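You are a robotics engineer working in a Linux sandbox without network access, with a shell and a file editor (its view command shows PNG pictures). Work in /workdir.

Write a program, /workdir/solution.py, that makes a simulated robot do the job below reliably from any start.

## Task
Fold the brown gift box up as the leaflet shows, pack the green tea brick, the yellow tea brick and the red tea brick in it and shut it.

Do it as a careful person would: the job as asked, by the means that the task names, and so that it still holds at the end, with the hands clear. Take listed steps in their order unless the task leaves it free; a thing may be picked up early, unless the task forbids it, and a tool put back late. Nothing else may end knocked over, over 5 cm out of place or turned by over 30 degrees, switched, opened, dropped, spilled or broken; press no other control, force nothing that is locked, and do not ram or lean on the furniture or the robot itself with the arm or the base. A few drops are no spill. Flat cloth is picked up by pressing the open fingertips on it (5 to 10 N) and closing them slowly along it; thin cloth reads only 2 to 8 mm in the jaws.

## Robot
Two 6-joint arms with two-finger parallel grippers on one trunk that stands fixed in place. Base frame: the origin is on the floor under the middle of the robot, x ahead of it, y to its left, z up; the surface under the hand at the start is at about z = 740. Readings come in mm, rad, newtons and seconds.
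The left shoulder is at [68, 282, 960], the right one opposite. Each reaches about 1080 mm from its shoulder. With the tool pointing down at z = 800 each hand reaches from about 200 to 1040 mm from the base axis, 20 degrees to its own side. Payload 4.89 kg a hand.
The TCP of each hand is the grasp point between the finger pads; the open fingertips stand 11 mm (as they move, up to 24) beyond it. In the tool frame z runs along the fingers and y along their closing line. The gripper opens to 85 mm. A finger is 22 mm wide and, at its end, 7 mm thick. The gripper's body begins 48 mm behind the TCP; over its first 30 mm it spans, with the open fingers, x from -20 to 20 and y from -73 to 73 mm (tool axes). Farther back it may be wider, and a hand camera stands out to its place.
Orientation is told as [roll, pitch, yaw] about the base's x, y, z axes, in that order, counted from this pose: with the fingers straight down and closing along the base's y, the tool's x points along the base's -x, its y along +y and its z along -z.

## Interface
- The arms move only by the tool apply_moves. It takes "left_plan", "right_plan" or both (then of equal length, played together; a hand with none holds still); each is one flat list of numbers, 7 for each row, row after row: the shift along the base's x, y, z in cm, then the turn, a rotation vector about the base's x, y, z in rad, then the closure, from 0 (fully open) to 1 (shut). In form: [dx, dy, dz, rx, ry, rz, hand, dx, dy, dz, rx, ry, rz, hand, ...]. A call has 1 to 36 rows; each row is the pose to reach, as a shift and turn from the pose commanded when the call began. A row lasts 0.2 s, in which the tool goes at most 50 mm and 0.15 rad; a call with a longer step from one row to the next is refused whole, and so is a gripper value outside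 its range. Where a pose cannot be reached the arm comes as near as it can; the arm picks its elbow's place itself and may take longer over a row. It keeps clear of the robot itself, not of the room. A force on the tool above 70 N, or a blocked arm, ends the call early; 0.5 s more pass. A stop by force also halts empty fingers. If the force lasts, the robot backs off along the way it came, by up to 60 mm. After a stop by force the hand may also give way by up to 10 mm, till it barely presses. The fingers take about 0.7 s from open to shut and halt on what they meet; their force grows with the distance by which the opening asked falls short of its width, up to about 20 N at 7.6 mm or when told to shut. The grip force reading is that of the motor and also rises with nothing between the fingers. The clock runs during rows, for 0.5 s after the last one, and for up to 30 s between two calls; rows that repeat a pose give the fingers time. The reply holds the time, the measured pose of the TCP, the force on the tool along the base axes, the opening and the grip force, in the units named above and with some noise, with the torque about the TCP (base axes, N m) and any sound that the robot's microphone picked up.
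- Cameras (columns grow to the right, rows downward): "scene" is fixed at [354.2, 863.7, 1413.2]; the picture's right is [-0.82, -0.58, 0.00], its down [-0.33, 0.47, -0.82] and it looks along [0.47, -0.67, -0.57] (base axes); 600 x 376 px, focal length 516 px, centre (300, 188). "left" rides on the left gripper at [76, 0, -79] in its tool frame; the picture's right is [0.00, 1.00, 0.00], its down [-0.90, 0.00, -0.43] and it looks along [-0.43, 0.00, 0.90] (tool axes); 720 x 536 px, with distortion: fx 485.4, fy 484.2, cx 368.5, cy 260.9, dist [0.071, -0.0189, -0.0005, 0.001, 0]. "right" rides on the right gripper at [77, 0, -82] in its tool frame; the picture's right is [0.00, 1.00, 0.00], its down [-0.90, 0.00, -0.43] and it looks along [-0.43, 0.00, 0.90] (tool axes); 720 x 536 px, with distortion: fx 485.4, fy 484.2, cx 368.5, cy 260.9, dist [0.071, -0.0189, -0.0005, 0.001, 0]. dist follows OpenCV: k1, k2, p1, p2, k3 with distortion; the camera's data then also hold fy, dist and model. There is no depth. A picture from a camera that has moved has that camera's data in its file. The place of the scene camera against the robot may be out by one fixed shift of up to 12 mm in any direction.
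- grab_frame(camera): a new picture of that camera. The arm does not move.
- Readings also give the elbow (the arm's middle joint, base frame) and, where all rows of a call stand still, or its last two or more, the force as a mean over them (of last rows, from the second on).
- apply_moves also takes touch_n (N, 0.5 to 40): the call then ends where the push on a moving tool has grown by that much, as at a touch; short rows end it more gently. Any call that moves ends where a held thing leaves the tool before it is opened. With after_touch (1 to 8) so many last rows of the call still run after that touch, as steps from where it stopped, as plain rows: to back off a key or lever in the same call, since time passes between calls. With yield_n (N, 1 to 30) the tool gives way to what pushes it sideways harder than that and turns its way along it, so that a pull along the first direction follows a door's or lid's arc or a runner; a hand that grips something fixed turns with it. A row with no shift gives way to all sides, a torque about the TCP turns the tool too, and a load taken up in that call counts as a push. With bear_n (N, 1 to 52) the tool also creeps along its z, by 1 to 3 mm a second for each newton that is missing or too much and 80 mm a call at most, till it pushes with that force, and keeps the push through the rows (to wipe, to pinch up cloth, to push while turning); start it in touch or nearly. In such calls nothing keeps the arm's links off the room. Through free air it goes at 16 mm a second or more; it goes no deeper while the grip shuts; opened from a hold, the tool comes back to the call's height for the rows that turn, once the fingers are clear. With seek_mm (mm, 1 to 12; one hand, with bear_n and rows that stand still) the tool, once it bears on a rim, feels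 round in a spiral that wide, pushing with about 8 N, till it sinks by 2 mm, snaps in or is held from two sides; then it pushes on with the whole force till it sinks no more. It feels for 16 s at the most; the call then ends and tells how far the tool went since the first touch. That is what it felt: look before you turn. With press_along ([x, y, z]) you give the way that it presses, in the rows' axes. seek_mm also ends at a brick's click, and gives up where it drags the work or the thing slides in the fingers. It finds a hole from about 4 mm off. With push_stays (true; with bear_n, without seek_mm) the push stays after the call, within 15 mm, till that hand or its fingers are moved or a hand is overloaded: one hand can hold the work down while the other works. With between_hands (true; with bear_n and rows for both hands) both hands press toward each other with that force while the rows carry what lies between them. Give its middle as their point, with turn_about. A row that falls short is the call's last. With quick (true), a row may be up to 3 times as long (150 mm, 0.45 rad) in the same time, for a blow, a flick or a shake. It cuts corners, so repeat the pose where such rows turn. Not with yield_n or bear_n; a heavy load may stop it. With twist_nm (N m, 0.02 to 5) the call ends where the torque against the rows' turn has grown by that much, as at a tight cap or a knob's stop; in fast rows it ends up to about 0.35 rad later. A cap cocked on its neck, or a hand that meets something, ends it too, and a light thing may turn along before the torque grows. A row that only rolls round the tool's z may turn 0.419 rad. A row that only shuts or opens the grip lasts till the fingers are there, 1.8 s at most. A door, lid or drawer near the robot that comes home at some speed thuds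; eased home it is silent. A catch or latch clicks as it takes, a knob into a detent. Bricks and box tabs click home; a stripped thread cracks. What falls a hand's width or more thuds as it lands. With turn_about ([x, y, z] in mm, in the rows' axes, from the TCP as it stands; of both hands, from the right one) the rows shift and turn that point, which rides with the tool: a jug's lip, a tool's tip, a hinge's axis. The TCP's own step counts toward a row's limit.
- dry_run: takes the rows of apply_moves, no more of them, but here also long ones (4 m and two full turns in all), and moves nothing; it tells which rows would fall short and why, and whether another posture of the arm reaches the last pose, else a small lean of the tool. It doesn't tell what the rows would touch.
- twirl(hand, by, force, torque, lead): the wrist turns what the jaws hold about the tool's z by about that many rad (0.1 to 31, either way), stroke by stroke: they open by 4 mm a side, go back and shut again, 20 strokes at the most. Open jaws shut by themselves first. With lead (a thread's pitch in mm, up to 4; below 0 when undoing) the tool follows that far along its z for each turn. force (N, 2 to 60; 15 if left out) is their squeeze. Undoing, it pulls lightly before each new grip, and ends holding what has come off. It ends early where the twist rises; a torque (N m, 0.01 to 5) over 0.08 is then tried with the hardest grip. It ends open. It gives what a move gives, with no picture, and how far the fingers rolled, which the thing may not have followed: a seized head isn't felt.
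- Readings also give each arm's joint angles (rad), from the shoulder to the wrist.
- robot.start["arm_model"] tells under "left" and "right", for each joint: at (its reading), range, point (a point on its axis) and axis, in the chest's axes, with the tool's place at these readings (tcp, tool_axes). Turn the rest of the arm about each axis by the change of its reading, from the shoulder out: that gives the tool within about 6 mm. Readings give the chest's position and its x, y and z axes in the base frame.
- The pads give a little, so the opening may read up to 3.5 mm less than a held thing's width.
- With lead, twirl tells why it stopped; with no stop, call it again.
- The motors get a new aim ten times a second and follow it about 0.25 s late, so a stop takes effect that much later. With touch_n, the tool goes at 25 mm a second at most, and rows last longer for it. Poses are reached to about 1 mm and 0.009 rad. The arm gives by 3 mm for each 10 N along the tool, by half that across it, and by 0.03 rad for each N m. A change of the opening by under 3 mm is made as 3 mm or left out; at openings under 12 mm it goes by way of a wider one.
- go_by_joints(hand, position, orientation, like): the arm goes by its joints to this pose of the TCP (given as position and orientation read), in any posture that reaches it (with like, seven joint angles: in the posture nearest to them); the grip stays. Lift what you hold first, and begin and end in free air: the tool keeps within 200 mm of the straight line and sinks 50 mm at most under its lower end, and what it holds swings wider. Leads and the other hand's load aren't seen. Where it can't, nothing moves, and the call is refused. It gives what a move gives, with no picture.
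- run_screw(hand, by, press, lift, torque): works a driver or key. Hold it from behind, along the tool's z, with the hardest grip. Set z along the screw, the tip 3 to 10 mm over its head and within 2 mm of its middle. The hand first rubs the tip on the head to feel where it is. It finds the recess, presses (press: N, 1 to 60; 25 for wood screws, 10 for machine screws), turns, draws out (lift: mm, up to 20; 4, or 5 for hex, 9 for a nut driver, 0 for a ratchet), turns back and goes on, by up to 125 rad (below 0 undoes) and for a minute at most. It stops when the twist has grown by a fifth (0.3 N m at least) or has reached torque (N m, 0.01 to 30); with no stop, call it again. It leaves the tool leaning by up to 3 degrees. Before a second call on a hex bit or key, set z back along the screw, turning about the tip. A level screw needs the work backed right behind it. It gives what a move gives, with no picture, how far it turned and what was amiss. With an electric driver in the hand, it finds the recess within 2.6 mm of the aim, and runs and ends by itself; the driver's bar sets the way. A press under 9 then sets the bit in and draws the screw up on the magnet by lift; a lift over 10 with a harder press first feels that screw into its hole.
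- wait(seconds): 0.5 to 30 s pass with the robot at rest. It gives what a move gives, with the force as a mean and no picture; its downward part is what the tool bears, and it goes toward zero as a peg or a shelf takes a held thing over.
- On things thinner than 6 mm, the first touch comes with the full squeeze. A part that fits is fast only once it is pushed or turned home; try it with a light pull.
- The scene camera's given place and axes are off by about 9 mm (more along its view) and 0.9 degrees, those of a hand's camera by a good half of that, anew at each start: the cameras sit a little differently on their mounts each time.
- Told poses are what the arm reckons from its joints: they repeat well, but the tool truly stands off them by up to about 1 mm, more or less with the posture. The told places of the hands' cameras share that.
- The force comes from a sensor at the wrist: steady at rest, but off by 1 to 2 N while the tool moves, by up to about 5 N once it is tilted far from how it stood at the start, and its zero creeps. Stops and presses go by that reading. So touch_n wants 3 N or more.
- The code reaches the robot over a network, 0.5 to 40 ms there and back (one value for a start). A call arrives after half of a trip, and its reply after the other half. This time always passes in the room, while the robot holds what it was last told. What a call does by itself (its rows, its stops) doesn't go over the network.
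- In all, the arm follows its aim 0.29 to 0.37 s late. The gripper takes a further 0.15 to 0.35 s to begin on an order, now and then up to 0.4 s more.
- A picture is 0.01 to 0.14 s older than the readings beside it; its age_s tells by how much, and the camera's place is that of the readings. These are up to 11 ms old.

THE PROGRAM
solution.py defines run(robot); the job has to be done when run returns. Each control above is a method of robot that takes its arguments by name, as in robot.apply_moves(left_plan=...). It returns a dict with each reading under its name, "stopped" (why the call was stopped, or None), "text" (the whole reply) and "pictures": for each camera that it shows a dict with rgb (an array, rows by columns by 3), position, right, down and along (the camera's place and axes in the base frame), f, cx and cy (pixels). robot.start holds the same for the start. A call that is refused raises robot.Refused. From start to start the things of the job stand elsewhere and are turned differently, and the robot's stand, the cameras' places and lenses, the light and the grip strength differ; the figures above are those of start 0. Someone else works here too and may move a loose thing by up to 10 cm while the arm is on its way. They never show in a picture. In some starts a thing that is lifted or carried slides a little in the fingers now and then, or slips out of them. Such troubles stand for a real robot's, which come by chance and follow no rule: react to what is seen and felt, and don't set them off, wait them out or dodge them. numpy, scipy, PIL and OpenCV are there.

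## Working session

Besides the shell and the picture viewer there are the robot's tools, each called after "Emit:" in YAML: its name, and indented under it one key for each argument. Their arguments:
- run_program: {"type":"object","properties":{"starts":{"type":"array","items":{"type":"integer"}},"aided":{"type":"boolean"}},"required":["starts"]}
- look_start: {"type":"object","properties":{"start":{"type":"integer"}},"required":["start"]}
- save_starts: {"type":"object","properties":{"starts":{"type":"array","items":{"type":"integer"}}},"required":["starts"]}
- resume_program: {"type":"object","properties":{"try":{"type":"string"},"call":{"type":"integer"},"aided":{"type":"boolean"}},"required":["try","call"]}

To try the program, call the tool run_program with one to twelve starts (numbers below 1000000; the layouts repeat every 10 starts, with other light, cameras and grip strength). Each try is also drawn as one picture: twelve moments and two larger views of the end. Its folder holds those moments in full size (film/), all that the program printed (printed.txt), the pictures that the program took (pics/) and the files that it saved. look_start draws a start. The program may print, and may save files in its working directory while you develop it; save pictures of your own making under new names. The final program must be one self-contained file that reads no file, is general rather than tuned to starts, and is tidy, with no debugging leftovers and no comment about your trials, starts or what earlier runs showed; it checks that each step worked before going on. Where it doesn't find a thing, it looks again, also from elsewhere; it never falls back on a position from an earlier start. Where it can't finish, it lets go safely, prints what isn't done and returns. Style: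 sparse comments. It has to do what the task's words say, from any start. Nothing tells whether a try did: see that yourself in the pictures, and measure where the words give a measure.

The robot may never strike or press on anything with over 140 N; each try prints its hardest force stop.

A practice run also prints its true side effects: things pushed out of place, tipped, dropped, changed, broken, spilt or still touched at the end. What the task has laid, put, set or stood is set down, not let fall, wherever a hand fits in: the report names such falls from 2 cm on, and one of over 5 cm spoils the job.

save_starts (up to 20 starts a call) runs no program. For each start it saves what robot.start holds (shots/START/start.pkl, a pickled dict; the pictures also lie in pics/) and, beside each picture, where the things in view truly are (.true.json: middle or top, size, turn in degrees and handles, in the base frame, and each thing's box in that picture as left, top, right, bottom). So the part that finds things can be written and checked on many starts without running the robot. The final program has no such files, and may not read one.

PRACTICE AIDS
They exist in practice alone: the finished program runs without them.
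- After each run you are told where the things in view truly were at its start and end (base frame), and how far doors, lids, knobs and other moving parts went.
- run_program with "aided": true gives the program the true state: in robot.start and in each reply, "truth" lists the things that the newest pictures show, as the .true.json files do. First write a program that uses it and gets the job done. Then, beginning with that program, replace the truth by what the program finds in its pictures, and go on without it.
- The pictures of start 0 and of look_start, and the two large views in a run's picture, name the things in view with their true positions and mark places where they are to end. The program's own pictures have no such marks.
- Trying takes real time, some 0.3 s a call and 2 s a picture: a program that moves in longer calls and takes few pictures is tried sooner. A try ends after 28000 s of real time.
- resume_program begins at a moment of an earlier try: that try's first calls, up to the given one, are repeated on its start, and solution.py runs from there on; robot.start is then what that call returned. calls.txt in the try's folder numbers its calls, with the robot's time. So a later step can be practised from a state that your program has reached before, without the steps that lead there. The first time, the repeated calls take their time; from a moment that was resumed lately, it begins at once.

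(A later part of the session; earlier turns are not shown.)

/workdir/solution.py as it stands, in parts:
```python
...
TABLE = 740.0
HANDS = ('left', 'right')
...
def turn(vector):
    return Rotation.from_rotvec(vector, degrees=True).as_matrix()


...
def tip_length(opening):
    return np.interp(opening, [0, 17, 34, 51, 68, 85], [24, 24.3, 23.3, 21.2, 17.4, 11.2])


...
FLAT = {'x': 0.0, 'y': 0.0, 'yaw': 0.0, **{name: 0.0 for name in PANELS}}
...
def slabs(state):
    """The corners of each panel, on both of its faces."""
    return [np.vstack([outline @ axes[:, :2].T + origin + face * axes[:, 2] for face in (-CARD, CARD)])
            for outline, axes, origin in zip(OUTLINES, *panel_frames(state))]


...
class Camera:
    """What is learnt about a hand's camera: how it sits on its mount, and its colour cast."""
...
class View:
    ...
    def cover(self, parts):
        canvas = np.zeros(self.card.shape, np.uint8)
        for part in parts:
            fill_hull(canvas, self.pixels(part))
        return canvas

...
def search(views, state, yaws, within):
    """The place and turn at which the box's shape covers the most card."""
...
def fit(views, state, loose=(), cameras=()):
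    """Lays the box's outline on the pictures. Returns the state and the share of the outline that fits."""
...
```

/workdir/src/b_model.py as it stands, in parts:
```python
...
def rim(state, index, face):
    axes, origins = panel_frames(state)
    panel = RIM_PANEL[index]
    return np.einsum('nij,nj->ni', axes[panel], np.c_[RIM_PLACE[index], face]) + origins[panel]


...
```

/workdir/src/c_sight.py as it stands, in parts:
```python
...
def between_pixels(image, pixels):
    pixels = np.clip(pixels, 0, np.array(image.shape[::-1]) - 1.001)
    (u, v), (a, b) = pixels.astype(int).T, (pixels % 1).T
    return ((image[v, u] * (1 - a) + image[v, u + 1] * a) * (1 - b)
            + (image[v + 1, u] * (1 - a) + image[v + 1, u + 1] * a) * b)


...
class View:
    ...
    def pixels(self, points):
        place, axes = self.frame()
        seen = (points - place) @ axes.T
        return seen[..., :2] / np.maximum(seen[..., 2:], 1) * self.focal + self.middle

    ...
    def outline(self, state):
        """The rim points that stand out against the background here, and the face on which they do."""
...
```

```bash
cd /workdir; cat src/c_sight.py; cat t16.py
```

```text
MAT_COLOUR = np.array([98.0, 148.0, 133.0])
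CELL = 5.0


def disc(size):
    return cv2.getStructuringElement(cv2.MORPH_ELLIPSE, (size, size))


def fill_hull(canvas, pixels):
    corners = cv2.convexHull(np.round(np.clip(pixels, -2000, 2000) * 8).astype(np.int32))
    cv2.fillConvexPoly(canvas, corners, 1, cv2.LINE_8, 3)


def sample(image, pixels, how=cv2.INTER_LINEAR):
    pixels = np.asarray(pixels, np.float32)
    flat = pixels.ndim == 2
    if flat and not len(pixels):
        return np.zeros((0, *image.shape[2:]))
    values = cv2.remap(image, pixels[None] if flat else pixels, None, how)
    return values[0] if flat else values


def between_pixels(image, pixels):
    pixels = np.clip(pixels, 0, np.array(image.shape[::-1]) - 1.001)
    (u, v), (a, b) = pixels.astype(int).T, (pixels % 1).T
    return ((image[v, u] * (1 - a) + image[v, u + 1] * a) * (1 - b)
            + (image[v + 1, u] * (1 - a) + image[v + 1, u + 1] * a) * b)


class Camera:
    """What is learnt about a hand's camera: how it sits on its mount, and its colour cast."""

    def __init__(self):
        self.mount = np.zeros(6)
        self.gain = None

    def balanced(self, rgb):
        if self.gain is None:
            r, g, b = np.moveaxis(rgb, -1, 0)
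            mat = (g > 1.2 * r) & (g > 0.95 * b) & (g > 50)
            if mat.mean() < 0.1:
                return rgb
            gain = MAT_COLOUR / np.median(rgb[mat], 0)
            self.gain = (gain / gain.mean()).astype(np.float32)
        return rgb * self.gain


class View:
    def __init__(self, picture, camera, pose):
        self.camera = camera
        self.place = np.array(picture['position']) - [0, 0, TABLE]
        self.axes = np.array([picture[key] for key in ('right', 'down', 'along')])
        self.focal = np.array([picture['f'], picture.get('fy', picture['f'])])
        self.middle = np.array([picture['cx'], picture['cy']])
        lens = np.array([[self.focal[0], 0, self.middle[0]], [0, self.focal[1], self.middle[1]], [0, 0, 1]])
        rgb = cv2.undistort(np.asarray(picture['rgb'], np.float32), lens, np.array(picture.get('dist', [0] * 5), float))
        self.rgb = camera.balanced(cv2.GaussianBlur(rgb, (0, 0), 0.8))
        self.free = self.unhidden(pose, 30 if not camera.mount.any() else 16)
        r, g, b = np.moveaxis(self.rgb, -1, 0)
        card = ((r - b) > 0.025 * (r + g + b) + 1) & (r > 0.75 * g)
        self.mat = ((g > 1.2 * r) & (g > b) & (g > 30)).astype(np.uint8)
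        self.card = cv2.morphologyEx(card.astype(np.uint8), cv2.MORPH_CLOSE, disc(5))
        self.card = cv2.morphologyEx(self.card, cv2.MORPH_OPEN, disc(5))
        outside, inside = (cv2.distanceTransform(m, cv2.DIST_L2, 5) for m in (1 - self.card, self.card))
        self.gap = cv2.GaussianBlur(np.clip(outside - inside + self.card - 0.5, -60, 60), (0, 0), 1)
        black = (r + g + b < 0.3 * np.median(g) + 25) & (self.card == 0)
        self.free &= 1 - cv2.dilate(cv2.morphologyEx(black.astype(np.uint8), cv2.MORPH_OPEN, disc(3)), disc(7))
        self.vote = (2 * self.card.astype(np.float32) - 1) * self.free

    def unhidden(self, pose, margin):
        """The pixels that the hand's own fingers leave free."""
        hidden = np.zeros(self.rgb.shape[:2], np.uint8)
        for s in (1, -1):
            half = pose[6] / 2
            pad = cuboid((-11, 11), (s * half, s * (half + 7)), (0, -37))
            back = cuboid((-11, 11), (s * half, s * (half + 14)), (-10, -45))
            link = cuboid((-12, 12), (s * half * 0.8, s * (half + 33)), (-46, -85))
            for part in (np.r_[pad, back], link):
                fill_hull(hidden, self.pixels(part @ tool_axes(pose).T + pose[:3]))
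        border = np.pad(self.rgb.max(2)[1:-1, 1:-1] == 0, 1, constant_values=True).astype(np.uint8)
        return 1 - (cv2.dilate(hidden, disc(2 * margin + 1)) | cv2.dilate(border, disc(17)))

    def frame(self):
        mount = self.camera.mount
        return self.place + mount[:3] @ self.axes, turn(mount[3:]) @ self.axes

    def pixels(self, points):
        place, axes = self.frame()
        seen = (points - place) @ axes.T
        return seen[..., :2] / np.maximum(seen[..., 2:], 1) * self.focal + self.middle

    def ground(self, pixels, z=0.0):
        place, axes = self.frame()
        rays = np.c_[(pixels - self.middle) / self.focal, np.ones(len(pixels))] @ axes
        return (place + rays * (z - place[2]) / np.minimum(rays[:, 2:], -0.05))[:, :2]

    def from_above(self, image, xs, ys):
        x, y = np.meshgrid(xs, ys)
        return sample(image, self.pixels(np.stack([x, y, 0 * x], -1)))

    def cover(self, parts):
        canvas = np.zeros(self.card.shape, np.uint8)
        for part in parts:
            fill_hull(canvas, self.pixels(part))
        return canvas

    def outline(self, state):
        """The rim points that stand out against the background here, and the face on which they do."""
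        every = np.arange(len(RIM_PANEL))
        axes = panel_frames(state)[0][RIM_PANEL]
        middle = rim(state, every, 0 * every)
        at = self.pixels(middle)
        along, out = (self.pixels(middle + np.einsum('nij,nj->ni', axes[..., :2], way)) - at
                      for way in (RIM_ALONG, RIM_OUT))
        normal = along[:, ::-1] * [1, -1] / np.maximum(np.linalg.norm(along, axis=1, keepdims=True), 1e-6)
        normal *= np.where((normal * out).sum(1) < 0, -1, 1)[:, None]
        face = CARD * np.sign(((self.pixels(middle + axes[..., 2]) - at) * normal).sum(1))
        at, cover = self.pixels(rim(state, every, face)), self.cover(slabs(state))
        good = sample(self.free, at, cv2.INTER_NEAREST) > 0
        for way in (2, 6):
            good &= sample(cover, at + way * normal, cv2.INTER_NEAREST) == 0
        return every[good], face[good]

    def bricks(self, z):
        """colour: (x, y, yaw, stance) of each brick whose label shows; lying bricks have their tops at z."""
        low, high = self.rgb.min(2), self.rgb.max(2)
        white = (low > 0.8 * high) & (low > 0.55 * np.percentile(self.rgb[..., 1], 80))
        white = cv2.morphologyEx(white.astype(np.uint8), cv2.MORPH_OPEN, disc(3))
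        found = {}
        for contour in cv2.findContours(white, cv2.RETR_EXTERNAL, cv2.CHAIN_APPROX_NONE)[0]:
            if cv2.contourArea(contour) < 150:
                continue
            hull = cv2.convexHull(self.ground(contour[:, 0], z).astype(np.float32))
            centre, size, yaw = cv2.minAreaRect(hull)
            yaw, size = (yaw, np.array(size)) if size[0] > size[1] else (yaw + 90, np.array(size[::-1]))
            if np.abs(size / LABEL - 1).max() > 0.3 or cv2.contourArea(hull) < 0.85 * size.prod():
                continue
            brick = self.brick(np.array(centre), wrap(yaw, 180), size, z)
            if brick:
                found[brick[0]] = brick[1]
        return found

    def brick(self, centre, yaw, size, z):
        """Traces a label's four edges and reads the colour around it."""
        depth, sides, colours = np.arange(-4, 4.1, 0.25), [], []
        for k in range(4):
            out, half = unit(yaw + 90 * k), size[k % 2] / 2
            across = np.linspace(-0.35, 0.35, 12) * size[1 - k % 2]
            points = centre + across[:, None, None] * unit(yaw + 90 * k + 90) + (half + depth)[:, None] * out
            colour = sample(self.rgb, self.pixels(np.dstack([points, np.full(points.shape[:2], z)])))
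            low = colour.min(2)
            level = (low[:, depth < 0].max(1) + low[:, depth > 0].min(1))[:, None] / 2
            fall = np.maximum(-np.diff(low), 0) * (np.abs(low[:, 1:] - level) < 0.7 * np.ptp(low, axis=1)[:, None] / 2)
            reach = half + (fall * (depth[1:] - 0.125)).sum(1) / np.maximum(fall.sum(1), 1e-6)
            sides.append(np.polyfit(across, reach, 1))
            colours.append(np.median(colour[:, depth > 0][np.arange(12), low[:, depth > 0].argmin(1)], 0))
        r, g, b = np.median(colours, 0)
        tests = {'green': g > 1.35 * r and g > 1.2 * b, 'red': r > 1.55 * g, 'yellow': min(r, g) > 1.35 * b}
        names = [name for name, passed in tests.items() if passed]
        if not names:
            return None
        slope, reach = np.array(sides).T
        centre = centre + flat_turn(yaw) @ (reach[:2] - reach[2:]) / 2
        yaw -= np.degrees(np.average(slope, weights=[1, 3, 1, 3]))
        eye = self.frame()[0][2]
        top = eye - (eye - z) * LABEL.sum() / reach.sum()
        return names[0], np.r_[centre, yaw, LYING if -6 < top - z < 12 else ASKEW]

    def brick_outline(self, colour, state):
        """The visible part of the outline of the largest patch of a brick's colour."""
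        r, g, b = np.moveaxis(self.rgb, -1, 0)
        own, rest, share, least, most = {'green': (g, np.maximum(r, b), 0.3, 5, 45), 'red': (r, g, 0.65, 8, 65),
                                         'yellow': (np.minimum(r, g), b, 0.9, 12, 72)}[colour]
        patch = (own - rest > np.minimum(share * rest + least, most)).astype(np.uint8) & self.free
        contours = cv2.findContours(cv2.morphologyEx(patch, cv2.MORPH_OPEN, disc(3)), cv2.RETR_EXTERNAL,
                                    cv2.CHAIN_APPROX_NONE)[0]
        hulls = [cv2.convexHull(contour) for contour in contours]
        patch[:] = 0
        if hulls:
            fill_hull(patch, max(hulls, key=cv2.contourArea))
        known = cv2.erode(self.free, disc(7))
        for part in slabs(state):
            if part[:, 2].max() > 15:
                cv2.polylines(known, [cv2.convexHull(self.pixels(part).astype(np.int32))], True, 0, 9)
        return np.argwhere((patch - cv2.erode(patch, disc(3))) & known)[::3, ::-1]

    def unlabelled_brick(self, colour, z, state):
        """Like bricks, for one that may lie on any of its faces."""
        points = self.brick_outline(colour, state)
        if len(points) < 20:
            return None
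        spread = self.ground(points, z)
        if not 30 < np.ptp(spread, axis=0).max() < 130 or spread[:, 0].mean() > 1080:
            return None

        def misfit(values, size):
            corners = cuboid(*np.outer(size / 2 - 0.8, (-1, 1))) @ turn([0, 0, values[2]]).T
            corners = self.pixels(corners + [*values[:2], z - BRICK[2] + size[2] / 2])
            hull = corners[cv2.convexHull(corners.astype(np.float32), returnPoints=False)[:, 0]]
            out = (np.roll(hull, -1, 0) - hull)[:, ::-1] * [1, -1]
            return (((points[:, None] - hull) * out).sum(2) / np.linalg.norm(out, axis=1)).max(1) + 0.7

        fits = [(least_squares(misfit, [*spread.mean(0), yaw], args=(BRICK[order],), loss='soft_l1', max_nfev=25), lie)
                for order, lie in (([0, 1, 2], LYING), ([0, 2, 1], UPRIGHT), ([1, 2, 0], UPRIGHT))
                for yaw in (0, 60, 120)]
        best, stance = min(fits, key=lambda found: found[0].cost)
        if np.abs(best.fun).mean() > 3:
            return np.r_[self.ground(points, z + 10).mean(0), best.x[2], ASKEW]
        return np.r_[best.x, stance]


def search(views, state, yaws, within):
    """The place and turn at which the box's shape covers the most card."""
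    half, steps = 80, int(within / CELL)
    grid = np.arange(-half - steps, half + steps + 1) * CELL
    origin = np.array([state['x'], state['y']])
    votes = [view.from_above(view.vote, origin[0] + grid, origin[1] + grid) for view in views]
    best = -np.inf, state
    for yaw in yaws:
        parts, score = slabs({**state, 'yaw': yaw}), 0
        for view, vote in zip(views, votes):
            shape, eye = np.zeros((2 * half + 1,) * 2, np.uint8), view.frame()[0]
            for part in parts:
                shadow = eye[:2] + (part[:, :2] - eye[:2]) * eye[2] / (eye[2] - part[:, 2:])
                fill_hull(shape, (shadow - origin) / CELL + half)
            score = score + cv2.matchTemplate(vote, shape.astype(np.float32), cv2.TM_CCORR)
        if score.max() > best[0]:
            dy, dx = (np.array(np.unravel_index(score.argmax(), score.shape)) - steps) * CELL
            best = score.max(), {**state, 'x': origin[0] + dx, 'y': origin[1] + dy, 'yaw': yaw}
    return best[1]


def scan(views, state, names):
    """Turns each of these creases to the angle at which the box's shape covers the most card."""
    def score(angle):
        parts = slabs({**state, name: angle})
        return sum(float((view.cover(parts) * view.vote).sum()) for view in views) - 2 * abs(angle - state[name])

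    for name in names:
        state = {**state, name: float(max([state[name], *range(0, 131, 6)], key=score))}
    return state


def fit(views, state, loose=(), cameras=()):
    """Lays the box's outline on the pictures. Returns the state and the share of the outline that fits."""
    names = ['x', 'y', 'yaw', *loose]
    first = np.r_[[state[n] for n in names], np.zeros(6 * len(cameras) + 1)]
    doubt = np.r_[[50] * 3, [6] * len(loose), [2, 2, 2, 0.25, 0.25, 0.25] * len(cameras), 0.2]
    values = first.copy()

    def unpack(values):
        for i, camera in enumerate(cameras):
            camera.mount = values[len(names) + 6 * i:][:6].copy()
        return {**state, **dict(zip(names, values))}

    def gaps(values):
        axes, origins = panel_frames(unpack(values))
        found = []
        for view, (index, face) in zip(views, outlines):
            panel = RIM_PANEL[index]
            points = np.einsum('nij,nj->ni', axes[panel], np.c_[RIM_PLACE[index], face]) + origins[panel]
            found.append(between_pixels(view.gap, view.pixels(points)) + values[-1])
        return np.concatenate(found)

    def misfit(values):
        gap = gaps(values)
        return np.r_[np.sign(gap) * scale * np.sqrt(np.log1p((gap / scale) ** 2)), (values - first) / doubt]

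    for scale in (8, 3, 1.2):
        outlines = [view.outline(unpack(values)) for view in views]
        values = least_squares(misfit, values, max_nfev=15, ftol=1e-4).x
    gap = gaps(values)
    return unpack(values), float((np.abs(gap) < 3).sum() / max(len(gap), 60))


def table_edge(views, state):
    """Where the mat's near edge crosses y = 0, and the turn of its normal."""
    xs, ys, points = np.arange(450.0, 800), np.arange(-400.0, 400, 8), []
    for view in views:
        free = view.free * (1 - cv2.dilate(view.cover(slabs(state)), disc(21)))
        mat, free = (view.from_above(image.astype(np.float32), xs, ys) for image in (view.mat, free))
        for y, row, known in zip(ys, mat, free):
            i = int(np.argmax(np.convolve(row > 0.5, np.ones(12), 'valid') == 12))
            if i > 20 and known[i - 20:i + 12].min() > 0.9 and row[i - 20:i - 3].max() < 0.5:
                points.append((xs[i] - 0.5, y))
    if len(points) < 15:
        return None
    x, y = np.array(points).T
    line = least_squares(lambda p: np.r_[p[0] + p[1] * y - x, 30 * p[1]], [np.median(x), 0], loss='cauchy').x
    return line[0], -np.degrees(np.arctan(line[1]))
import glob,json,sys,numpy as np,cv2
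from solution import *
for D in sorted(glob.glob(f'runs/{sys.argv[1]}_*')):
    fs=sorted(glob.glob(D+'/pics/*.json')); o=[]
    calls=[l.split()[-1] for l in open(D+'/calls.txt')]
    for f in fs:
        j=json.load(open(f)); n=f.split('/')[-1][:-5]
        if 'along' not in j: continue
        al=np.array(j['along']); pos=np.array(j['position'])
        o.append((n,pos,al))
    spots=[n for n,p,a in o if any(np.abs(tool_axes(hand_pose([0,0,0],(12-m,0)))@[-0.43,0,0.9]-a).max()<0.02 and abs((p[2]-740)+ (tool_axes(hand_pose([0,0,0],(12-m,0)))@(300*np.array([-0.25,0,0.97])))[2])<6 for m in range(0,41,4))]
    low=[n for n,p,a in o if p[2]-740<175]
    print(D[5:],len(o),'spots',spots,'close',[n for n in low])
```

View /workdir/my/m9848.png

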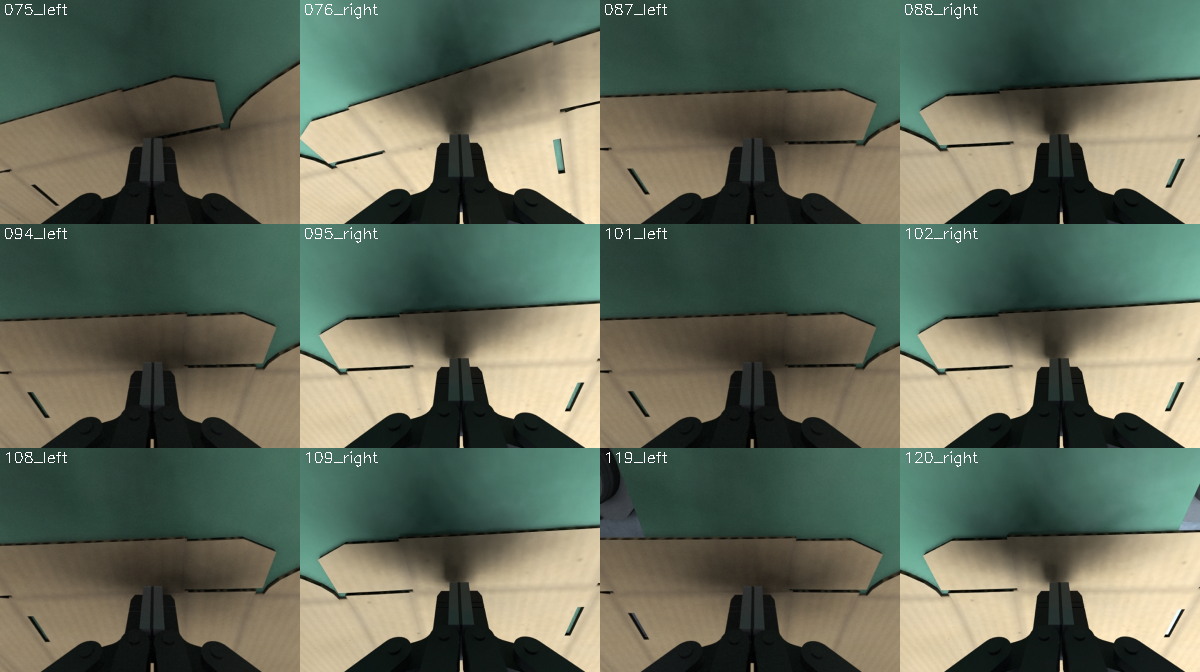

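```bash
cd /workdir; cat src/a_arms.py | head -120; ls runs/053_start9848 runs/053_start9848/pics | head -80; cat runs/053_start9848/pics/087_left.json; sed -n 1,40p t15.py
```

```text
"""Folds the gift box, packs the three tea bricks and shuts the lid."""
import cv2
import numpy as np
from scipy.optimize import least_squares
from scipy.spatial.transform import Rotation

TABLE = 740.0
HANDS = ('left', 'right')
SIGN = {'left': 1, 'right': -1}
OTHER = {'left': 'right', 'right': 'left'}


class Trouble(Exception):
    """A step did not work."""


def turn(vector):
    return Rotation.from_rotvec(vector, degrees=True).as_matrix()


def unit(angle):
    return np.array([np.cos(np.radians(angle)), np.sin(np.radians(angle))])


def flat_turn(angle):
    c, s = unit(angle)
    return np.array([[c, -s], [s, c]])


def wrap(angle, period=360):
    return (angle + period / 2) % period - period / 2


# A hand's pose is [x, y, z of the fingertips above the table, lean x, lean y, spin, opening].
# The lean tells where the wrist goes; at spin 0 the camera is on the robot's side.

def hand_pose(point, lean=(0, 0), spin=0, opening=0, corner=(0, 0, 0)):
    pose = np.r_[point, lean, spin, opening].astype(float)
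    pose[:3] -= tool_axes(pose) @ corner
    return pose


def tool_axes(pose):
    return turn([-pose[4], pose[3], 0]) @ turn([0, 0, pose[5]]) @ np.diag([-1.0, 1, -1])


def tip_length(opening):
    return np.interp(opening, [0, 17, 34, 51, 68, 85], [24, 24.3, 23.3, 21.2, 17.4, 11.2])


def tcp(pose):
    return pose[:3] - tool_axes(pose)[:, 2] * tip_length(pose[6])


def at_height(pose, z):
    return np.r_[pose[:2], z, pose[3:]]


def backed(pose, way):
    return np.r_[pose[:3] - way * tool_axes(pose)[:, 2], pose[3:]]


def opened(pose, opening):
    return np.r_[pose[:6], opening]


def slant_of(pose):
    return np.linalg.norm(pose[3:5])


def shoulder(hand):
    return np.array([60, SIGN[hand] * 420, 960 - TABLE])


def reachable(hand, pose):
    return np.linalg.norm(backed(pose, 265)[:3] - shoulder(hand)) < 910


def first_reachable(hand, poses):
    poses = list(poses)
    return next((pose for pose in poses if reachable(hand, pose)), poses[-1])


def eased(hand, pose):
    """The pose, leaning toward the robot as far as its reach asks for."""
    return first_reachable(hand, (pose - np.r_[0, 0, 0, lean, 0, 0, 0] for lean in range(0, 41, 3)))


class Arms:
    def __init__(self, robot):
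        self.robot = robot
        self.reply = robot.start
        self.clicks = 0
        self.pose = {hand: self.measured(hand) for hand in HANDS}

    def width(self, hand):
        return self.reply[hand + '_grip_width']

    def force(self, hand):
        return np.array(self.reply[hand + '_force'])

    def measured(self, hand, like=None):
        axes = Rotation.from_euler('xyz', self.reply[hand + '_orientation']).as_matrix()
        up = axes[:, 2]
        slant = max(np.hypot(*up[:2]), 1e-9)
        lean = up[:2] / slant * np.degrees(np.arctan2(slant, up[2]))
        rest = turn([-lean[1], lean[0], 0]).T @ axes
        spin = np.degrees(np.arctan2(rest[1, 0], rest[0, 0]))
        opening = min(self.width(hand), 85)
        if like is not None:
            spin, opening = like[5] + wrap(spin - like[5]), like[6]
        tip = self.reply[hand + '_position'] - up * tip_length(opening) - [0, 0, TABLE]
        return np.r_[tip, lean, spin, opening]

    def plan(self, hand, poses):
        start, rows = self.pose[hand], []
        for pose in poses:
            spin = Rotation.from_matrix(tool_axes(pose) @ tool_axes(start).T).as_rotvec()
            rows += [*(tcp(pose) - tcp(start)) / 10, *spin, np.clip(1 - pose[6] / 85, 0, 1)]
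        return [float(x) for x in rows]
runs/053_start9848:
calls.txt
film
film.png
pics
printed.txt
solution.py

runs/053_start9848/pics:
000_left.json
000_left.png
000_right.json
000_right.png
000_scene.json
000_scene.png
002_left.json
002_left.png
003_right.json
003_right.png
005_left.json
005_left.png
006_right.json
006_right.png
011_left.json
011_left.png
013_left.json
013_left.png
016_left.json
016_left.png
018_left.json
018_left.png
022_right.json
022_right.png
025_right.json
025_right.png
028_right.json
028_right.png
030_right.json
030_right.png
033_right.json
033_right.png
035_right.json
035_right.png
047_right.json
047_right.png
049_right.json
049_right.png
061_left.json
061_left.png
064_left.json
064_left.png
075_left.json
075_left.png
076_right.json
076_right.png
084_left.json
084_left.png
085_right.json
085_right.png
087_left.json
087_left.png
088_right.json
088_right.png
091_left.json
091_left.png
092_right.json
092_right.png
094_left.json
094_left.png
095_right.json
095_right.png
098_left.json
098_left.png
099_right.json
099_right.png
101_left.json
101_left.png
102_right.json
102_right.png
105_left.json
{"position": [691.2, 195.6, 842.1], "right": [0.9986, 0.0518, -0.0118], "down": [0.0483, -0.7947, 0.6051], "along": [0.022, -0.6047, -0.7962], "f": 485.4, "cx": 368.5, "cy": 260.9, "fy": 484.2, "dist": [0.071, -0.0189, -0.0005, 0.001, 0], "model": "radial", "age_s": 0.051}import glob,re,numpy as np
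from solution import *
from t5 import load
from multiprocessing import Pool
def one(a):
    D,line=a
    m=re.match(r'\s*\[(\d+)\] bare z(\d+) (\w+) (.*)',line); n,z,c=int(m[1]),int(m[2]),m[3]
    v,truth,box=load(f'{D}/v{n:03d}.pkl'); p=v.unlabelled_brick(c,20.8 if z==21 else 18,box)
    B=[t for t in truth or [] if t['name']=='tea brick']
    if p is None or not B: return f'{D[5:]} {n} {c} {p} was {m[4][:40]}'
    t=min(B,key=lambda t:np.hypot(*(p[:2]-t['centre'][:2])))
    e=np.r_[p[:2]-t['centre'][:2],wrap(p[2]-t['yaw'],180)].round(1)
    bad=np.abs(e).max()>3 or (p[3]==0)!=(t['tilt'] in (0,180))
    return f"{D[5:]} {n} {c} {e} stance {p[3]} tilt {t['tilt']}" if bad else None
if __name__=='__main__':
    J=[(D,l) for D in sorted(glob.glob('runs/04[3-7]_*')+glob.glob('runs/051*')) for l in open(D+'/log.txt') if ' bare ' in l]
    with Pool(6) as p: R=p.map(one,J)
    print(len(J)); print('\n'.join(r for r in R if r))
```

```bash
cd /workdir; sed -n 120,200p src/a_arms.py; cat src/b_model.py; sed -n 60,125p runs/053_start9848/calls.txt
```

```text
        return [float(x) for x in rows]

    def rows(self, paths, step):
        paths = {h: p if isinstance(p, list) else [p] for h, p in paths.items()}
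        rows, now = [], {h: self.pose[h] for h in paths}
        for i in range(max(map(len, paths.values()))):
            then = {h: p[min(i, len(p) - 1)] for h, p in paths.items()}
            count = 1
            for h in paths:
                change = then[h] - now[h]
                way, grip = np.linalg.norm(change[:3]), abs(change[6])
                angle = np.linalg.norm(change[3:5]) + abs(change[5])
                count = max(count, way / step, angle / 7, (way + 0.45 * angle + 0.4 * grip) / 48,
                            grip / min(25, 2 * step))
            count = int(np.ceil(count))
            rows += [{h: now[h] + (then[h] - now[h]) * j / count for h in paths} for j in range(1, count + 1)]
            now = then
        return rows

    def move(self, paths, step=40, rest=1, touch=None, laden=False):
        """Takes each hand through its poses. Returns False where a touch, or the loss of a load, ended the move."""
        rows = self.rows(paths, step)
        rows += rows[-1:] * rest
        options = {'touch_n': touch} if touch else {}
        for _ in range(30):
            if not rows:
                return True
            part, rows = rows[:36], rows[36:]
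            plans = {h + '_plan': self.plan(h, [row[h] for row in part]) for h in paths}
            self.take(self.robot.apply_moves(**plans, **options))
            self.pose.update(part[-1])
            stopped = self.reply['stopped']
            if stopped or 'out of reach' in self.reply['text']:
                wanted = dict(self.pose)
                self.pose.update({h: self.measured(h, self.pose[h]) for h in (HANDS if stopped else paths)})
                lost = bool(stopped) and 'held thing' in stopped
                if lost and not laden:
                    gaps = [sum(np.linalg.norm((row[h] - self.pose[h])[:6]) for h in paths) for row in part]
                    left = part[min(int(np.argmin(gaps)) + 1, len(part) - 1):] + rows
                    paths = {h: [row.get(h, wanted[h]) for row in left] for h in HANDS}
                    rows = self.rows(paths, step)
                elif lost or stopped and touch:
                    return False
                else:
                    raise Trouble(stopped or 'a pose was out of reach')
        raise Trouble('a move kept being stopped')

    def take(self, reply):
        self.reply = reply
        self.clicks += sum(line.count('click') for line in reply['text'].split('\n') if line.startswith('heard'))

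    def stroke(self, hand, way, force):
        """Moves the fingertips sideways while they keep pressing on whatever is under them."""
        rows = self.rows({hand: self.pose[hand] + np.r_[way, np.zeros(5)]}, 3)
        plan = self.plan(hand, [row[hand] for row in rows])
        self.take(self.robot.apply_moves(**{hand + '_plan': plan}, bear_n=force))
        self.pose[hand] = self.measured(hand, self.pose[hand])

    def wait(self, seconds):
        self.take(self.robot.wait(seconds=seconds))

    def lifted(self, hand, z):
        pose = self.pose[hand]
        return pose if pose[2] >= z else eased(hand, at_height(pose, z))

    def lift(self, z, *hands, step=40):
        self.move({h: self.lifted(h, z) for h in hands}, step)
        for hand in hands:
            pose = self.measured(hand, self.pose[hand])
            if np.linalg.norm((pose - self.pose[hand])[:3]) > 1.5:
                self.pose[hand] = pose

    def travel(self, goals, z, rest=1):
        """Up, across at a height of at least z, and down."""
        paths = {}
        for h, goal in goals.items():
            paths[h] = [self.lifted(h, z), eased(h, at_height(goal, max(z, goal[2]))), goal]
        self.move(paths, rest=rest)

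    def aside(self, hand):
        return hand_pose([600, SIGN[hand] * 400, 260])


# The blank in its own frame: x runs from the front wall to the lid, the origin is the middle of the floor.
CARD = 1.4
FLOOR_X, FLOOR_Y, WALL = 64.0, 86.5, 45.0
WALL_TOP = WALL + 2 * CARD
BRICK = np.array([56.0, 40.0, 18.0])
LABEL = np.array([46.3, 28.7])
LYING, ASKEW, UPRIGHT = range(3)


def make_panels():
    """name: (parent, point on the crease, axis of the crease, convex outline)"""
    def both(half):
        return half + [(x, -y) for x, y in half[::-1]]

    panels = {
        'floor': (None, (0, 0), (0, 1), both([(-64, 86.5), (64, 86.5)])),
        'front wall': ('floor', (-64, 0), (0, 1), both([(-109, 87.5), (-64, 86)])),
        'wall top': ('front wall', (-109, 0), (0, 1), both([(-115.4, 84), (-109, 84)])),
        'inner wall': ('wall top', (-115.4, 0), (0, 1), both([(-157.5, 81), (-115.4, 84)])),
        'back wall': ('floor', (64, 0), (0, -1), both([(64, 86.5), (109, 86.5)])),
        'lid': ('back wall', (109, 0), (0, -1), both([(109, 82.6), (228, 82.6)])),
        'flap': ('lid', (228, 0), (0, -1), both([(228, 77), (264.4, 66)]))}
    for name, s in SIGN.items():
        for part, parent, point, axis, outline in (
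                ('side', 'floor', (0, 86.5), (s, 0), [(-61, 86.5), (-61, 131.5), (61, 131.5), (61, 86.5)]),
                ('front ear', name + ' side', (-60.7, 0), (0, 1),
                 [(-60.7, 89.5), (-117, 89.5), (-117, 120), (-98, 130), (-60.7, 130)]),
                ('back ear', name + ' side', (60.7, 0), (0, -1),
                 [(60.7, 89.5), (112, 89.5), (112, 120), (93, 130), (60.7, 130)]),
                ('tab', 'inner wall', (-157.5, 0), (0, 1), [(-157.5, 30), (-160.6, 32), (-160.6, 63), (-157.5, 65)]),
                ('wing', 'lid', (0, 82.6), (s, 0),
                 [(114, 82.6), (118, 94), (130, 105), (143, 113), (155, 119), (206, 119), (221, 82.6)])):
            panels[f'{name} {part}'] = (parent, (point[0], s * point[1]), axis, [(x, s * y) for x, y in outline])
    return panels


PANELS = make_panels()
OUTLINES = [np.array(panel[3], float) for panel in PANELS.values()]
FLAT = {'x': 0.0, 'y': 0.0, 'yaw': 0.0, **{name: 0.0 for name in PANELS}}


def rim_points():
    """Points along the panels' rims: panel number, place, outward direction."""
    found = []
    for number, outline in enumerate(OUTLINES):
        for a, b in zip(outline, np.roll(outline, -1, 0)):
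            length = np.linalg.norm(b - a)
            out = np.array([b[1] - a[1], a[0] - b[0]]) / length
            out *= np.sign(out @ (a - outline.mean(0)))
            count = int(length / 6)
            found += [(number, *(a + (b - a) * (i + 0.5) / count), *(b - a) / length, *out) for i in range(count)]
    found = np.array(found)
    return found[:, 0].astype(int), found[:, 1:3], found[:, 3:5], found[:, 5:7]


RIM_PANEL, RIM_PLACE, RIM_ALONG, RIM_OUT = rim_points()


def panel_frames(state):
    """Axes and origins of all panels. The floor's angle tips the tray about its back crease."""
    frames = {None: (turn([0, 0, state['yaw']]), np.array([state['x'], state['y'], CARD]))}
    bends = turn([np.r_[panel[2], 0] * state[name] for name, panel in PANELS.items()])
    for (name, (parent, point, _, _)), bend in zip(PANELS.items(), bends):
        axes, origin = frames[parent]
        point = np.array([FLOOR_X if parent is None else point[0], point[1], 0])
        frames[name] = (axes @ bend, origin + axes @ (point - bend @ point))
    return np.array([frames[n][0] for n in PANELS]), np.array([frames[n][1] for n in PANELS])


def slabs(state):
    """The corners of each panel, on both of its faces."""
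    return [np.vstack([outline @ axes[:, :2].T + origin + face * axes[:, 2] for face in (-CARD, CARD)])
            for outline, axes, origin in zip(OUTLINES, *panel_frames(state))]


def rim(state, index, face):
    axes, origins = panel_frames(state)
    panel = RIM_PANEL[index]
    return np.einsum('nij,nj->ni', axes[panel], np.c_[RIM_PLACE[index], face]) + origins[panel]


def cuboid(xs, ys, zs):
    return np.array([(x, y, z) for x in xs for y in ys for z in zs], float)


def lattice(xs, ys, z):
    return cuboid(*(np.linspace(a, b, int((b - a) / 8) + 2) for a, b in (xs, ys)), [z])


# The undersides of the gripper's body, the camera and the wrist, in the tool's axes from the fingertips.
HAND_BODY = np.vstack([lattice((-15, 15), (-75, 75), -80), lattice((50, 100), (-25, 25), -85),
                       lattice((-40, 40), (-40, 40), -115)])
60 114.5 s grab_frame
61 116.0 s apply_moves
62 121.9 s apply_moves
63 123.6 s apply_moves
64 129.5 s apply_moves
65 129.5 s grab_frame
66 129.6 s grab_frame
67 134.8 s apply_moves
68 134.8 s grab_frame
69 134.9 s grab_frame
70 140.4 s apply_moves
71 140.4 s grab_frame
72 140.5 s grab_frame
73 145.7 s apply_moves
74 145.8 s grab_frame
75 145.8 s grab_frame
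76 151.4 s apply_moves
77 151.4 s grab_frame
78 151.5 s grab_frame
79 156.7 s apply_moves
80 156.7 s grab_frame
81 156.8 s grab_frame
82 162.3 s apply_moves
83 162.4 s grab_frame
84 162.5 s grab_frame
85 167.7 s apply_moves
86 167.7 s grab_frame
87 167.8 s grab_frame
88 169.3 s apply_moves
89 172.8 s apply_moves
90 174.5 s apply_moves
91 179.8 s apply_moves
92 179.8 s grab_frame
93 179.9 s grab_frame
94 185.1 s apply_moves
95 185.1 s grab_frame
96 185.2 s grab_frame
97 186.7 s apply_moves
98 190.2 s apply_moves
99 191.9 s apply_moves
100 197.2 s apply_moves
101 197.2 s grab_frame
102 197.3 s grab_frame
103 201.9 s apply_moves
104 206.0 s apply_moves
105 207.7 s apply_moves
106 214.6 s apply_moves
107 235.1 s wait
108 239.0 s apply_moves
109 240.9 s apply_moves
110 243.2 s apply_moves
111 245.2 s apply_moves
112 246.9 s apply_moves
113 253.8 s apply_moves
114 274.3 s wait
115 278.4 s apply_moves
116 280.3 s apply_moves
117 285.4 s apply_moves
118 285.4 s grab_frame
119 285.5 s grab_frame
120 290.3 s apply_moves
121 294.4 s apply_moves
122 296.0 s apply_moves
123 297.7 s apply_moves
124 304.0 s apply_moves
125 314.5 s wait
```

```bash
cd /workdir; ls runs/053_start9848/pics/*.json | sed 's/.*\///;s/.json//' | tr '\n' ' '; cat > t17.py <<'E'
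import glob,json,sys,numpy as np,cv2
from PIL import Image
from solution import *
import solution as S
def load(f,cams,opening):
    j=json.load(open(f)); hand=f.split('_')[-1][:-5]
    j['rgb']=np.array(Image.open(f[:-5]+'.png').convert('RGB'))
    r,d,a=(np.array(j[k]) for k in ('right','down','along'))
    M=np.array([[0,1,0],[-0.90,0,-0.43],[-0.43,0,0.90]]); M/=np.linalg.norm(M,axis=1,keepdims=True)
    T=np.array([r,d,a]).T@M
    u,_,vt=np.linalg.svd(T);T=u@vt
    tcpp=np.array(j['position'])-T@np.array([76.5,0,-80])
    axes=T@np.diag([-1,1,-1.]); up=axes[:,2]; sl=max(np.hypot(*up[:2]),1e-9)
    lean=up[:2]/sl*np.degrees(np.arctan2(sl,up[2])); rest=turn([-lean[1],lean[0],0]).T@axes
    spin=np.degrees(np.arctan2(rest[1,0],rest[0,0]))
    pose=np.r_[tcpp-up*tip_length(opening)-[0,0,TABLE],lean,spin,opening]
    return View(j,cams[hand],pose),pose
def replay(D,draw=False):
    fs=[f for f in sorted(glob.glob(D+'/pics/*.json')) if not f.split('/')[-1].startswith('000')]
    cams={h:Camera() for h in HANDS}
    views=[load(f,cams,0)[0] for f in fs[:12]]
    blank=search(views[:4],{**FLAT,'x':800.0},np.arange(-180,180,5),300)
    box,share=fit(views,blank,cameras=list(cams.values()))
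    out=[];tiles=[]; i=12
    while i<min(len(fs)-1,70):
        a,b=(int(f.split('/')[-1][:3]) for f in fs[i:i+2])
        if b!=a+1 or 'left' not in fs[i]: i+=1; continue
        (v0,p0),(v1,p1)=load(fs[i],cams,0),load(fs[i+1],cams,0); vs=[v0,v1]; i+=2
        if p0[2]>40:
            b2=search(vs,box,box['yaw']+np.arange(-72,73,4),250); b2,share=fit(vs,b2)
            if share<0.8: break
            box=b2; continue
        covers=[v.cover(slabs(box))&v.free for v in vs]
        tot=sum(int(c.sum()) for c in covers)
        out.append((a,round(sum(int((c&v.mat).sum()) for c,v in zip(covers,vs))/tot,3)))
        if draw:
            for c,v in zip(covers,vs):
                im=np.clip(v.rgb,0,255).astype(np.uint8).copy(); im[(c&v.mat)>0]=(255,0,0)
                cv2.drawContours(im,cv2.findContours(c,cv2.RETR_LIST,cv2.CHAIN_APPROX_NONE)[0],-1,(255,255,0),2)
                tiles.append(cv2.resize(im,(360,268)))
    if draw:
        tiles=tiles[:8]; tiles+=[tiles[0]*0]*(-len(tiles)%4)
        Image.fromarray(np.vstack([np.hstack(tiles[k:k+4]) for k in range(0,len(tiles),4)])).save('my/bare.png')
    return D,out
if __name__=='__main__':
    print(replay(sys.argv[1],True))
E
python3 t17.py runs/053_start9848
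```

```text
000_left 000_right 000_scene 002_left 003_right 005_left 006_right 011_left 013_left 016_left 018_left 022_right 025_right 028_right 030_right 033_right 035_right 047_right 049_right 061_left 064_left 075_left 076_right 084_left 085_right 087_left 088_right 091_left 092_right 094_left 095_right 098_left 099_right 101_left 102_right 105_left 106_right 108_left 109_right 115_left 116_right 119_left 120_right 126_left 127_right 147_left 148_right 180_left 181_right 211_left 212_right 224_left 225_right 260_left 261_right 271_left 272_right 282_left 283_right 286_right 288_right 295_right 301_left 302_right 306_left 308_right 310_right 317_right 323_left 324_right 328_left 330_left 332_left 337_left 343_left 344_right 347_left 369_left 370_right ('runs/053_start9848', [(75, 0.057), (87, 0.06), (94, 0.061), (101, 0.059), (108, 0.057), (119, 0.055)])
```

View /workdir/my/bare.png

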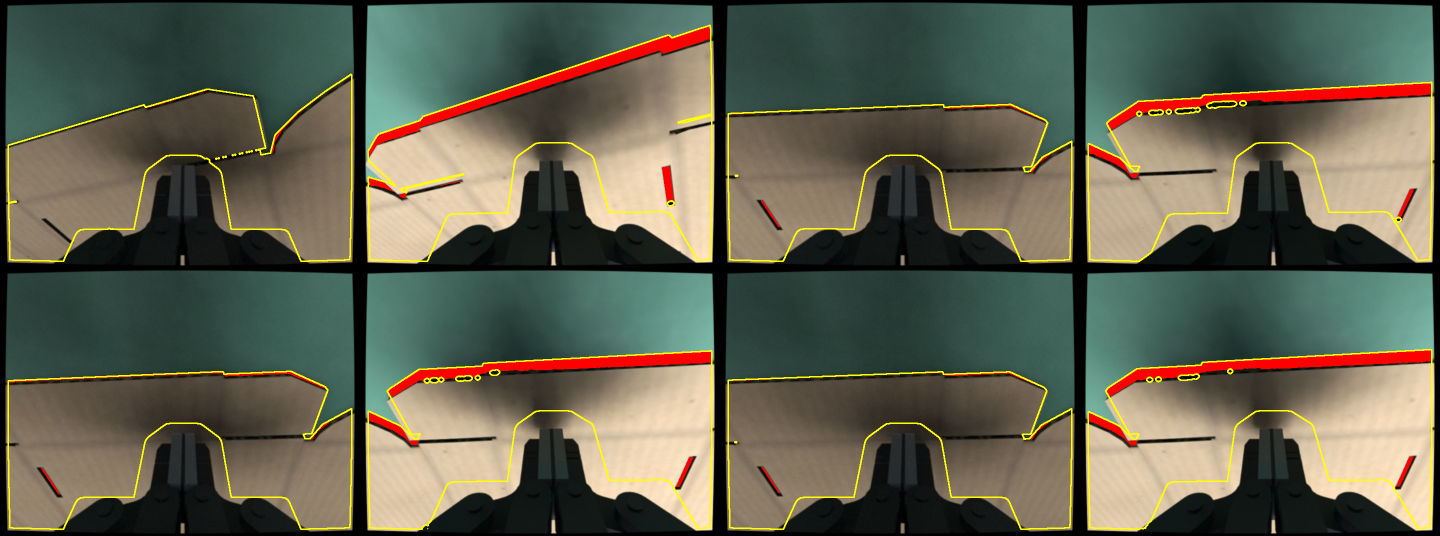

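```bash
cd /workdir; cat > t18.py <<'E'
from t17 import *
from multiprocessing import Pool
def one(D):
    fs=[f for f in sorted(glob.glob(D+'/pics/*.json')) if not f.split('/')[-1].startswith('000')]
    cams={h:Camera() for h in HANDS}
    views=[load(f,cams,0)[0] for f in fs[:12]]
    blank=search(views[:4],{**FLAT,'x':800.0},np.arange(-180,180,5),300)
    box,share=fit(views,blank,cameras=list(cams.values()))
    per=[]
    for v in views:
        idx,face=v.outline(box); g=between_pixels(v.gap,v.pixels(rim(box,idx,face)))
        per.append(f'{len(g)}:{(np.abs(g)<3).mean():.2f}' if len(g) else '0')
    return f"{D[5:]:16s} share {share:.2f} L {cams['left'].mount.round(1)} R {cams['right'].mount.round(1)}\n      {' '.join(per)}\n      {[x[1] for x in replay(D)[1]]}"
if __name__=='__main__':
    np.set_printoptions(suppress=True,linewidth=200)
    with Pool(6) as p: print('\n'.join(p.map(one,sorted(glob.glob('runs/05[23]_*')))))
E
python3 t18.py
```

```text
052_start50      share 0.94 L [ 4.   4.5 -3.7  0.4 -0.1 -0.3] R [ 3.3  7.7 -5.9  0.6  0.  -0. ]
      140:1.00 118:0.89 130:1.00 91:1.00 134:0.99 78:0.49 64:0.91 142:0.98 133:0.89 78:1.00 84:1.00 138:0.93
      [0.005, 0.008, 0.003]
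052_start51      share 0.97 L [-3.3 -3.2 -2.8  0.3  0.1  0.3] R [ 1.9 -0.9 -9.7  0.  -0.3 -0.2]
      105:0.99 144:0.99 102:1.00 109:1.00 143:1.00 71:0.87 71:0.87 130:0.98 142:0.98 65:0.98 70:1.00 131:0.89
      [0.005, 0.003, 0.001]
052_start52      share 0.99 L [-0.9 -2.7 -1.   0.6  0.4 -0.1] R [-0.8  0.1 -4.8 -0.1 -0.2  0.5]
      154:0.99 105:0.97 102:1.00 89:1.00 119:1.00 44:1.00 54:1.00 108:1.00 120:1.00 51:1.00 52:1.00 109:1.00
      [0.006, 0.01, 0.01, 0.009, 0.007]
052_start53      share 0.93 L [-0.9 -0.9 -1.1  0.1 -0.3 -0.4] R [-1.4  1.2  2.   0.7  0.3  0.2]
      136:0.96 122:0.95 86:1.00 112:1.00 138:1.00 69:0.80 59:0.90 142:0.97 136:0.84 66:1.00 85:1.00 139:0.77
      [0.007, 0.008, 0.005]
052_start54      share 0.93 L [-0.5 -0.6  7.7 -0.6  0.5 -0.3] R [ 0.2 -2.   6.3 -0.3  0.1  0.1]
      154:0.95 99:0.94 101:1.00 106:1.00 132:0.91 63:0.56 58:0.95 144:0.99 132:1.00 67:0.84 81:0.62 140:0.99
      [0.029, 0.027, 0.027]
052_start55      share 0.97 L [ 2.1  0.5 -8.8 -0.2 -0.2  0.1] R [-1.5 -3.5 -5.1  0.1  0.3  0.2]
      132:1.00 111:0.99 113:1.00 109:1.00 159:0.97 75:0.91 61:1.00 149:0.95 158:1.00 59:0.88 69:0.88 149:1.00
      [0.006, 0.003, 0.003]
052_start56      share 0.95 L [-6.  -0.4  1.6  0.2  0.1  0.1] R [-1.8  5.3 -0.5 -0.8 -0.4  0. ]
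      156:0.99 108:0.99 130:1.00 85:1.00 131:1.00 83:0.98 57:0.86 141:0.99 134:1.00 69:0.87 67:0.51 140:0.96
      [0.004, 0.01, 0.031, 0.036, 0.026, 0.028]
052_start57      share 0.98 L [ 4.7 -1.5  8.8 -0.3 -0.2 -0.3] R [  1.2   0.1 -11.1  -0.    0.2   0.3]
      152:1.00 104:1.00 91:1.00 80:1.00 108:1.00 62:0.85 75:0.83 130:0.97 109:1.00 65:1.00 77:1.00 127:0.98
      [0.01, 0.02, 0.016, 0.016]
052_start58      share 0.97 L [ 1.9 -0.   4.1  0.1 -0.1  0.1] R [-3.6 -0.  -3.3 -0.3 -0.2 -0. ]
      153:1.00 111:1.00 123:1.00 60:1.00 139:1.00 68:0.81 72:0.96 122:0.97 144:0.99 58:1.00 73:0.74 121:1.00
      [0.015, 0.013, 0.011]
052_start59      share 0.94 L [ 0.  -2.1  6.7 -0.2  0.3  0. ] R [-3.6 -0.1 -2.6 -0.2 -0.2  0.2]
      151:0.97 122:0.98 119:1.00 72:1.00 146:1.00 80:0.84 63:0.83 134:1.00 157:1.00 59:0.85 66:0.53 138:0.85
      [0.031, 0.029]
053_start1060    share 0.95 L [-1.3  4.   7.1 -0.3  0.1 -0.6] R [ 1.7 -0.4 -2.8  0.3  0.  -0.3]
      135:1.00 111:0.96 130:1.00 91:1.00 129:0.99 72:0.78 59:0.81 136:1.00 131:0.86 70:1.00 87:0.92 138:0.99
      [0.017, 0.019, 0.016]
053_start10959   share 0.97 L [ 3.9 -2.8  3.1  0.3  0.2 -0.2] R [ 5.4 -0.8  5.5  0.1  0.5  0.2]
      151:0.97 118:0.97 118:1.00 68:1.00 146:1.00 79:0.90 62:0.89 139:1.00 147:0.99 57:0.86 71:0.89 138:1.00
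      [0.004, 0.002, 0.002]
053_start2171    share 0.97 L [-1.4 -0.1  4.2 -0.1  0.3 -0.5] R [-6.5  0.5 -0.2  0.   0.2  0. ]
      96:1.00 152:0.97 101:1.00 99:1.00 143:1.00 69:0.84 78:0.94 126:1.00 144:0.98 65:0.97 76:0.99 126:0.95
      [0.008, 0.006, 0.003]
053_start3282    share 0.91 L [ 2.3 -2.2 -4.4 -0.1  0.2  0.1] R [-0.2  1.4 -3.9 -0.   0.2 -0.1]
      152:0.99 103:1.00 102:1.00 88:1.00 120:1.00 56:1.00 59:0.85 109:1.00 120:1.00 53:0.98 59:0.34 108:0.70
      [0.022, 0.035, 0.031, 0.027, 0.025]
053_start4393    share 0.97 L [ 4.6 -3.8  3.6  0.6 -0.2  0.4] R [ 1.9  0.3 -1.9  0.  -0.2  0. ]
      120:0.97 131:0.94 84:1.00 117:1.00 136:0.95 68:1.00 60:0.98 142:0.92 136:1.00 71:0.87 84:0.83 147:1.00
      [0.005, 0.002, 0.002]
053_start5404    share 0.97 L [ 4.  -3.8 -1.1  0.1 -0.1  0.3] R [-5.2  4.9 11.7 -0.1 -0.3 -0.1]
      167:0.94 100:0.94 97:1.00 103:1.00 135:0.90 64:1.00 61:0.98 149:0.97 129:1.00 73:0.88 83:0.90 135:1.00
      [0.004, 0.001, 0.002]
053_start6515    share 0.95 L [ 1.2  2.4 -2.  -0.   0.  -0.3] R [-2.6  1.9 -2.6 -0.4  0.1 -0.1]
      129:0.99 110:1.00 111:1.00 108:1.00 158:1.00 74:0.80 60:0.83 147:1.00 157:0.99 59:0.97 70:0.51 149:0.92
      [0.032, 0.032, 0.026]
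053_start7626    share 0.96 L [-1.6 -2.4 -6.5  0.4  0.2  0.3] R [-2.3  1.6 -7.6  0.1 -0.2 -0.2]
      157:0.99 120:0.99 134:1.00 86:0.99 136:0.85 87:0.76 59:1.00 143:0.99 134:0.98 71:0.93 69:1.00 140:0.99
      [0.008, 0.005, 0.007, 0.004, 0.002]
053_start8737    share 0.97 L [ -5.3  -2.1 -13.6  -0.4  -0.5  -0. ] R [-4.7  0.1 -8.6 -0.4  0.3 -0.1]
      170:1.00 103:1.00 98:1.00 79:1.00 114:1.00 66:0.88 78:0.99 127:0.99 113:1.00 65:1.00 78:0.76 124:0.93
      [0.022, 0.012, 0.007, 0.006]
053_start9848    share 0.92 L [ 1.2 -2.6 -0.7  0.1  0.3 -0. ] R [-4.1  5.4  3.6 -0.6  0.1 -0.5]
      152:0.95 108:1.00 125:1.00 57:1.00 150:0.99 75:0.87 73:0.95 121:0.96 141:0.99 55:1.00 70:0.40 122:0.75
      [0.057, 0.06, 0.061, 0.059, 0.057, 0.055]
```

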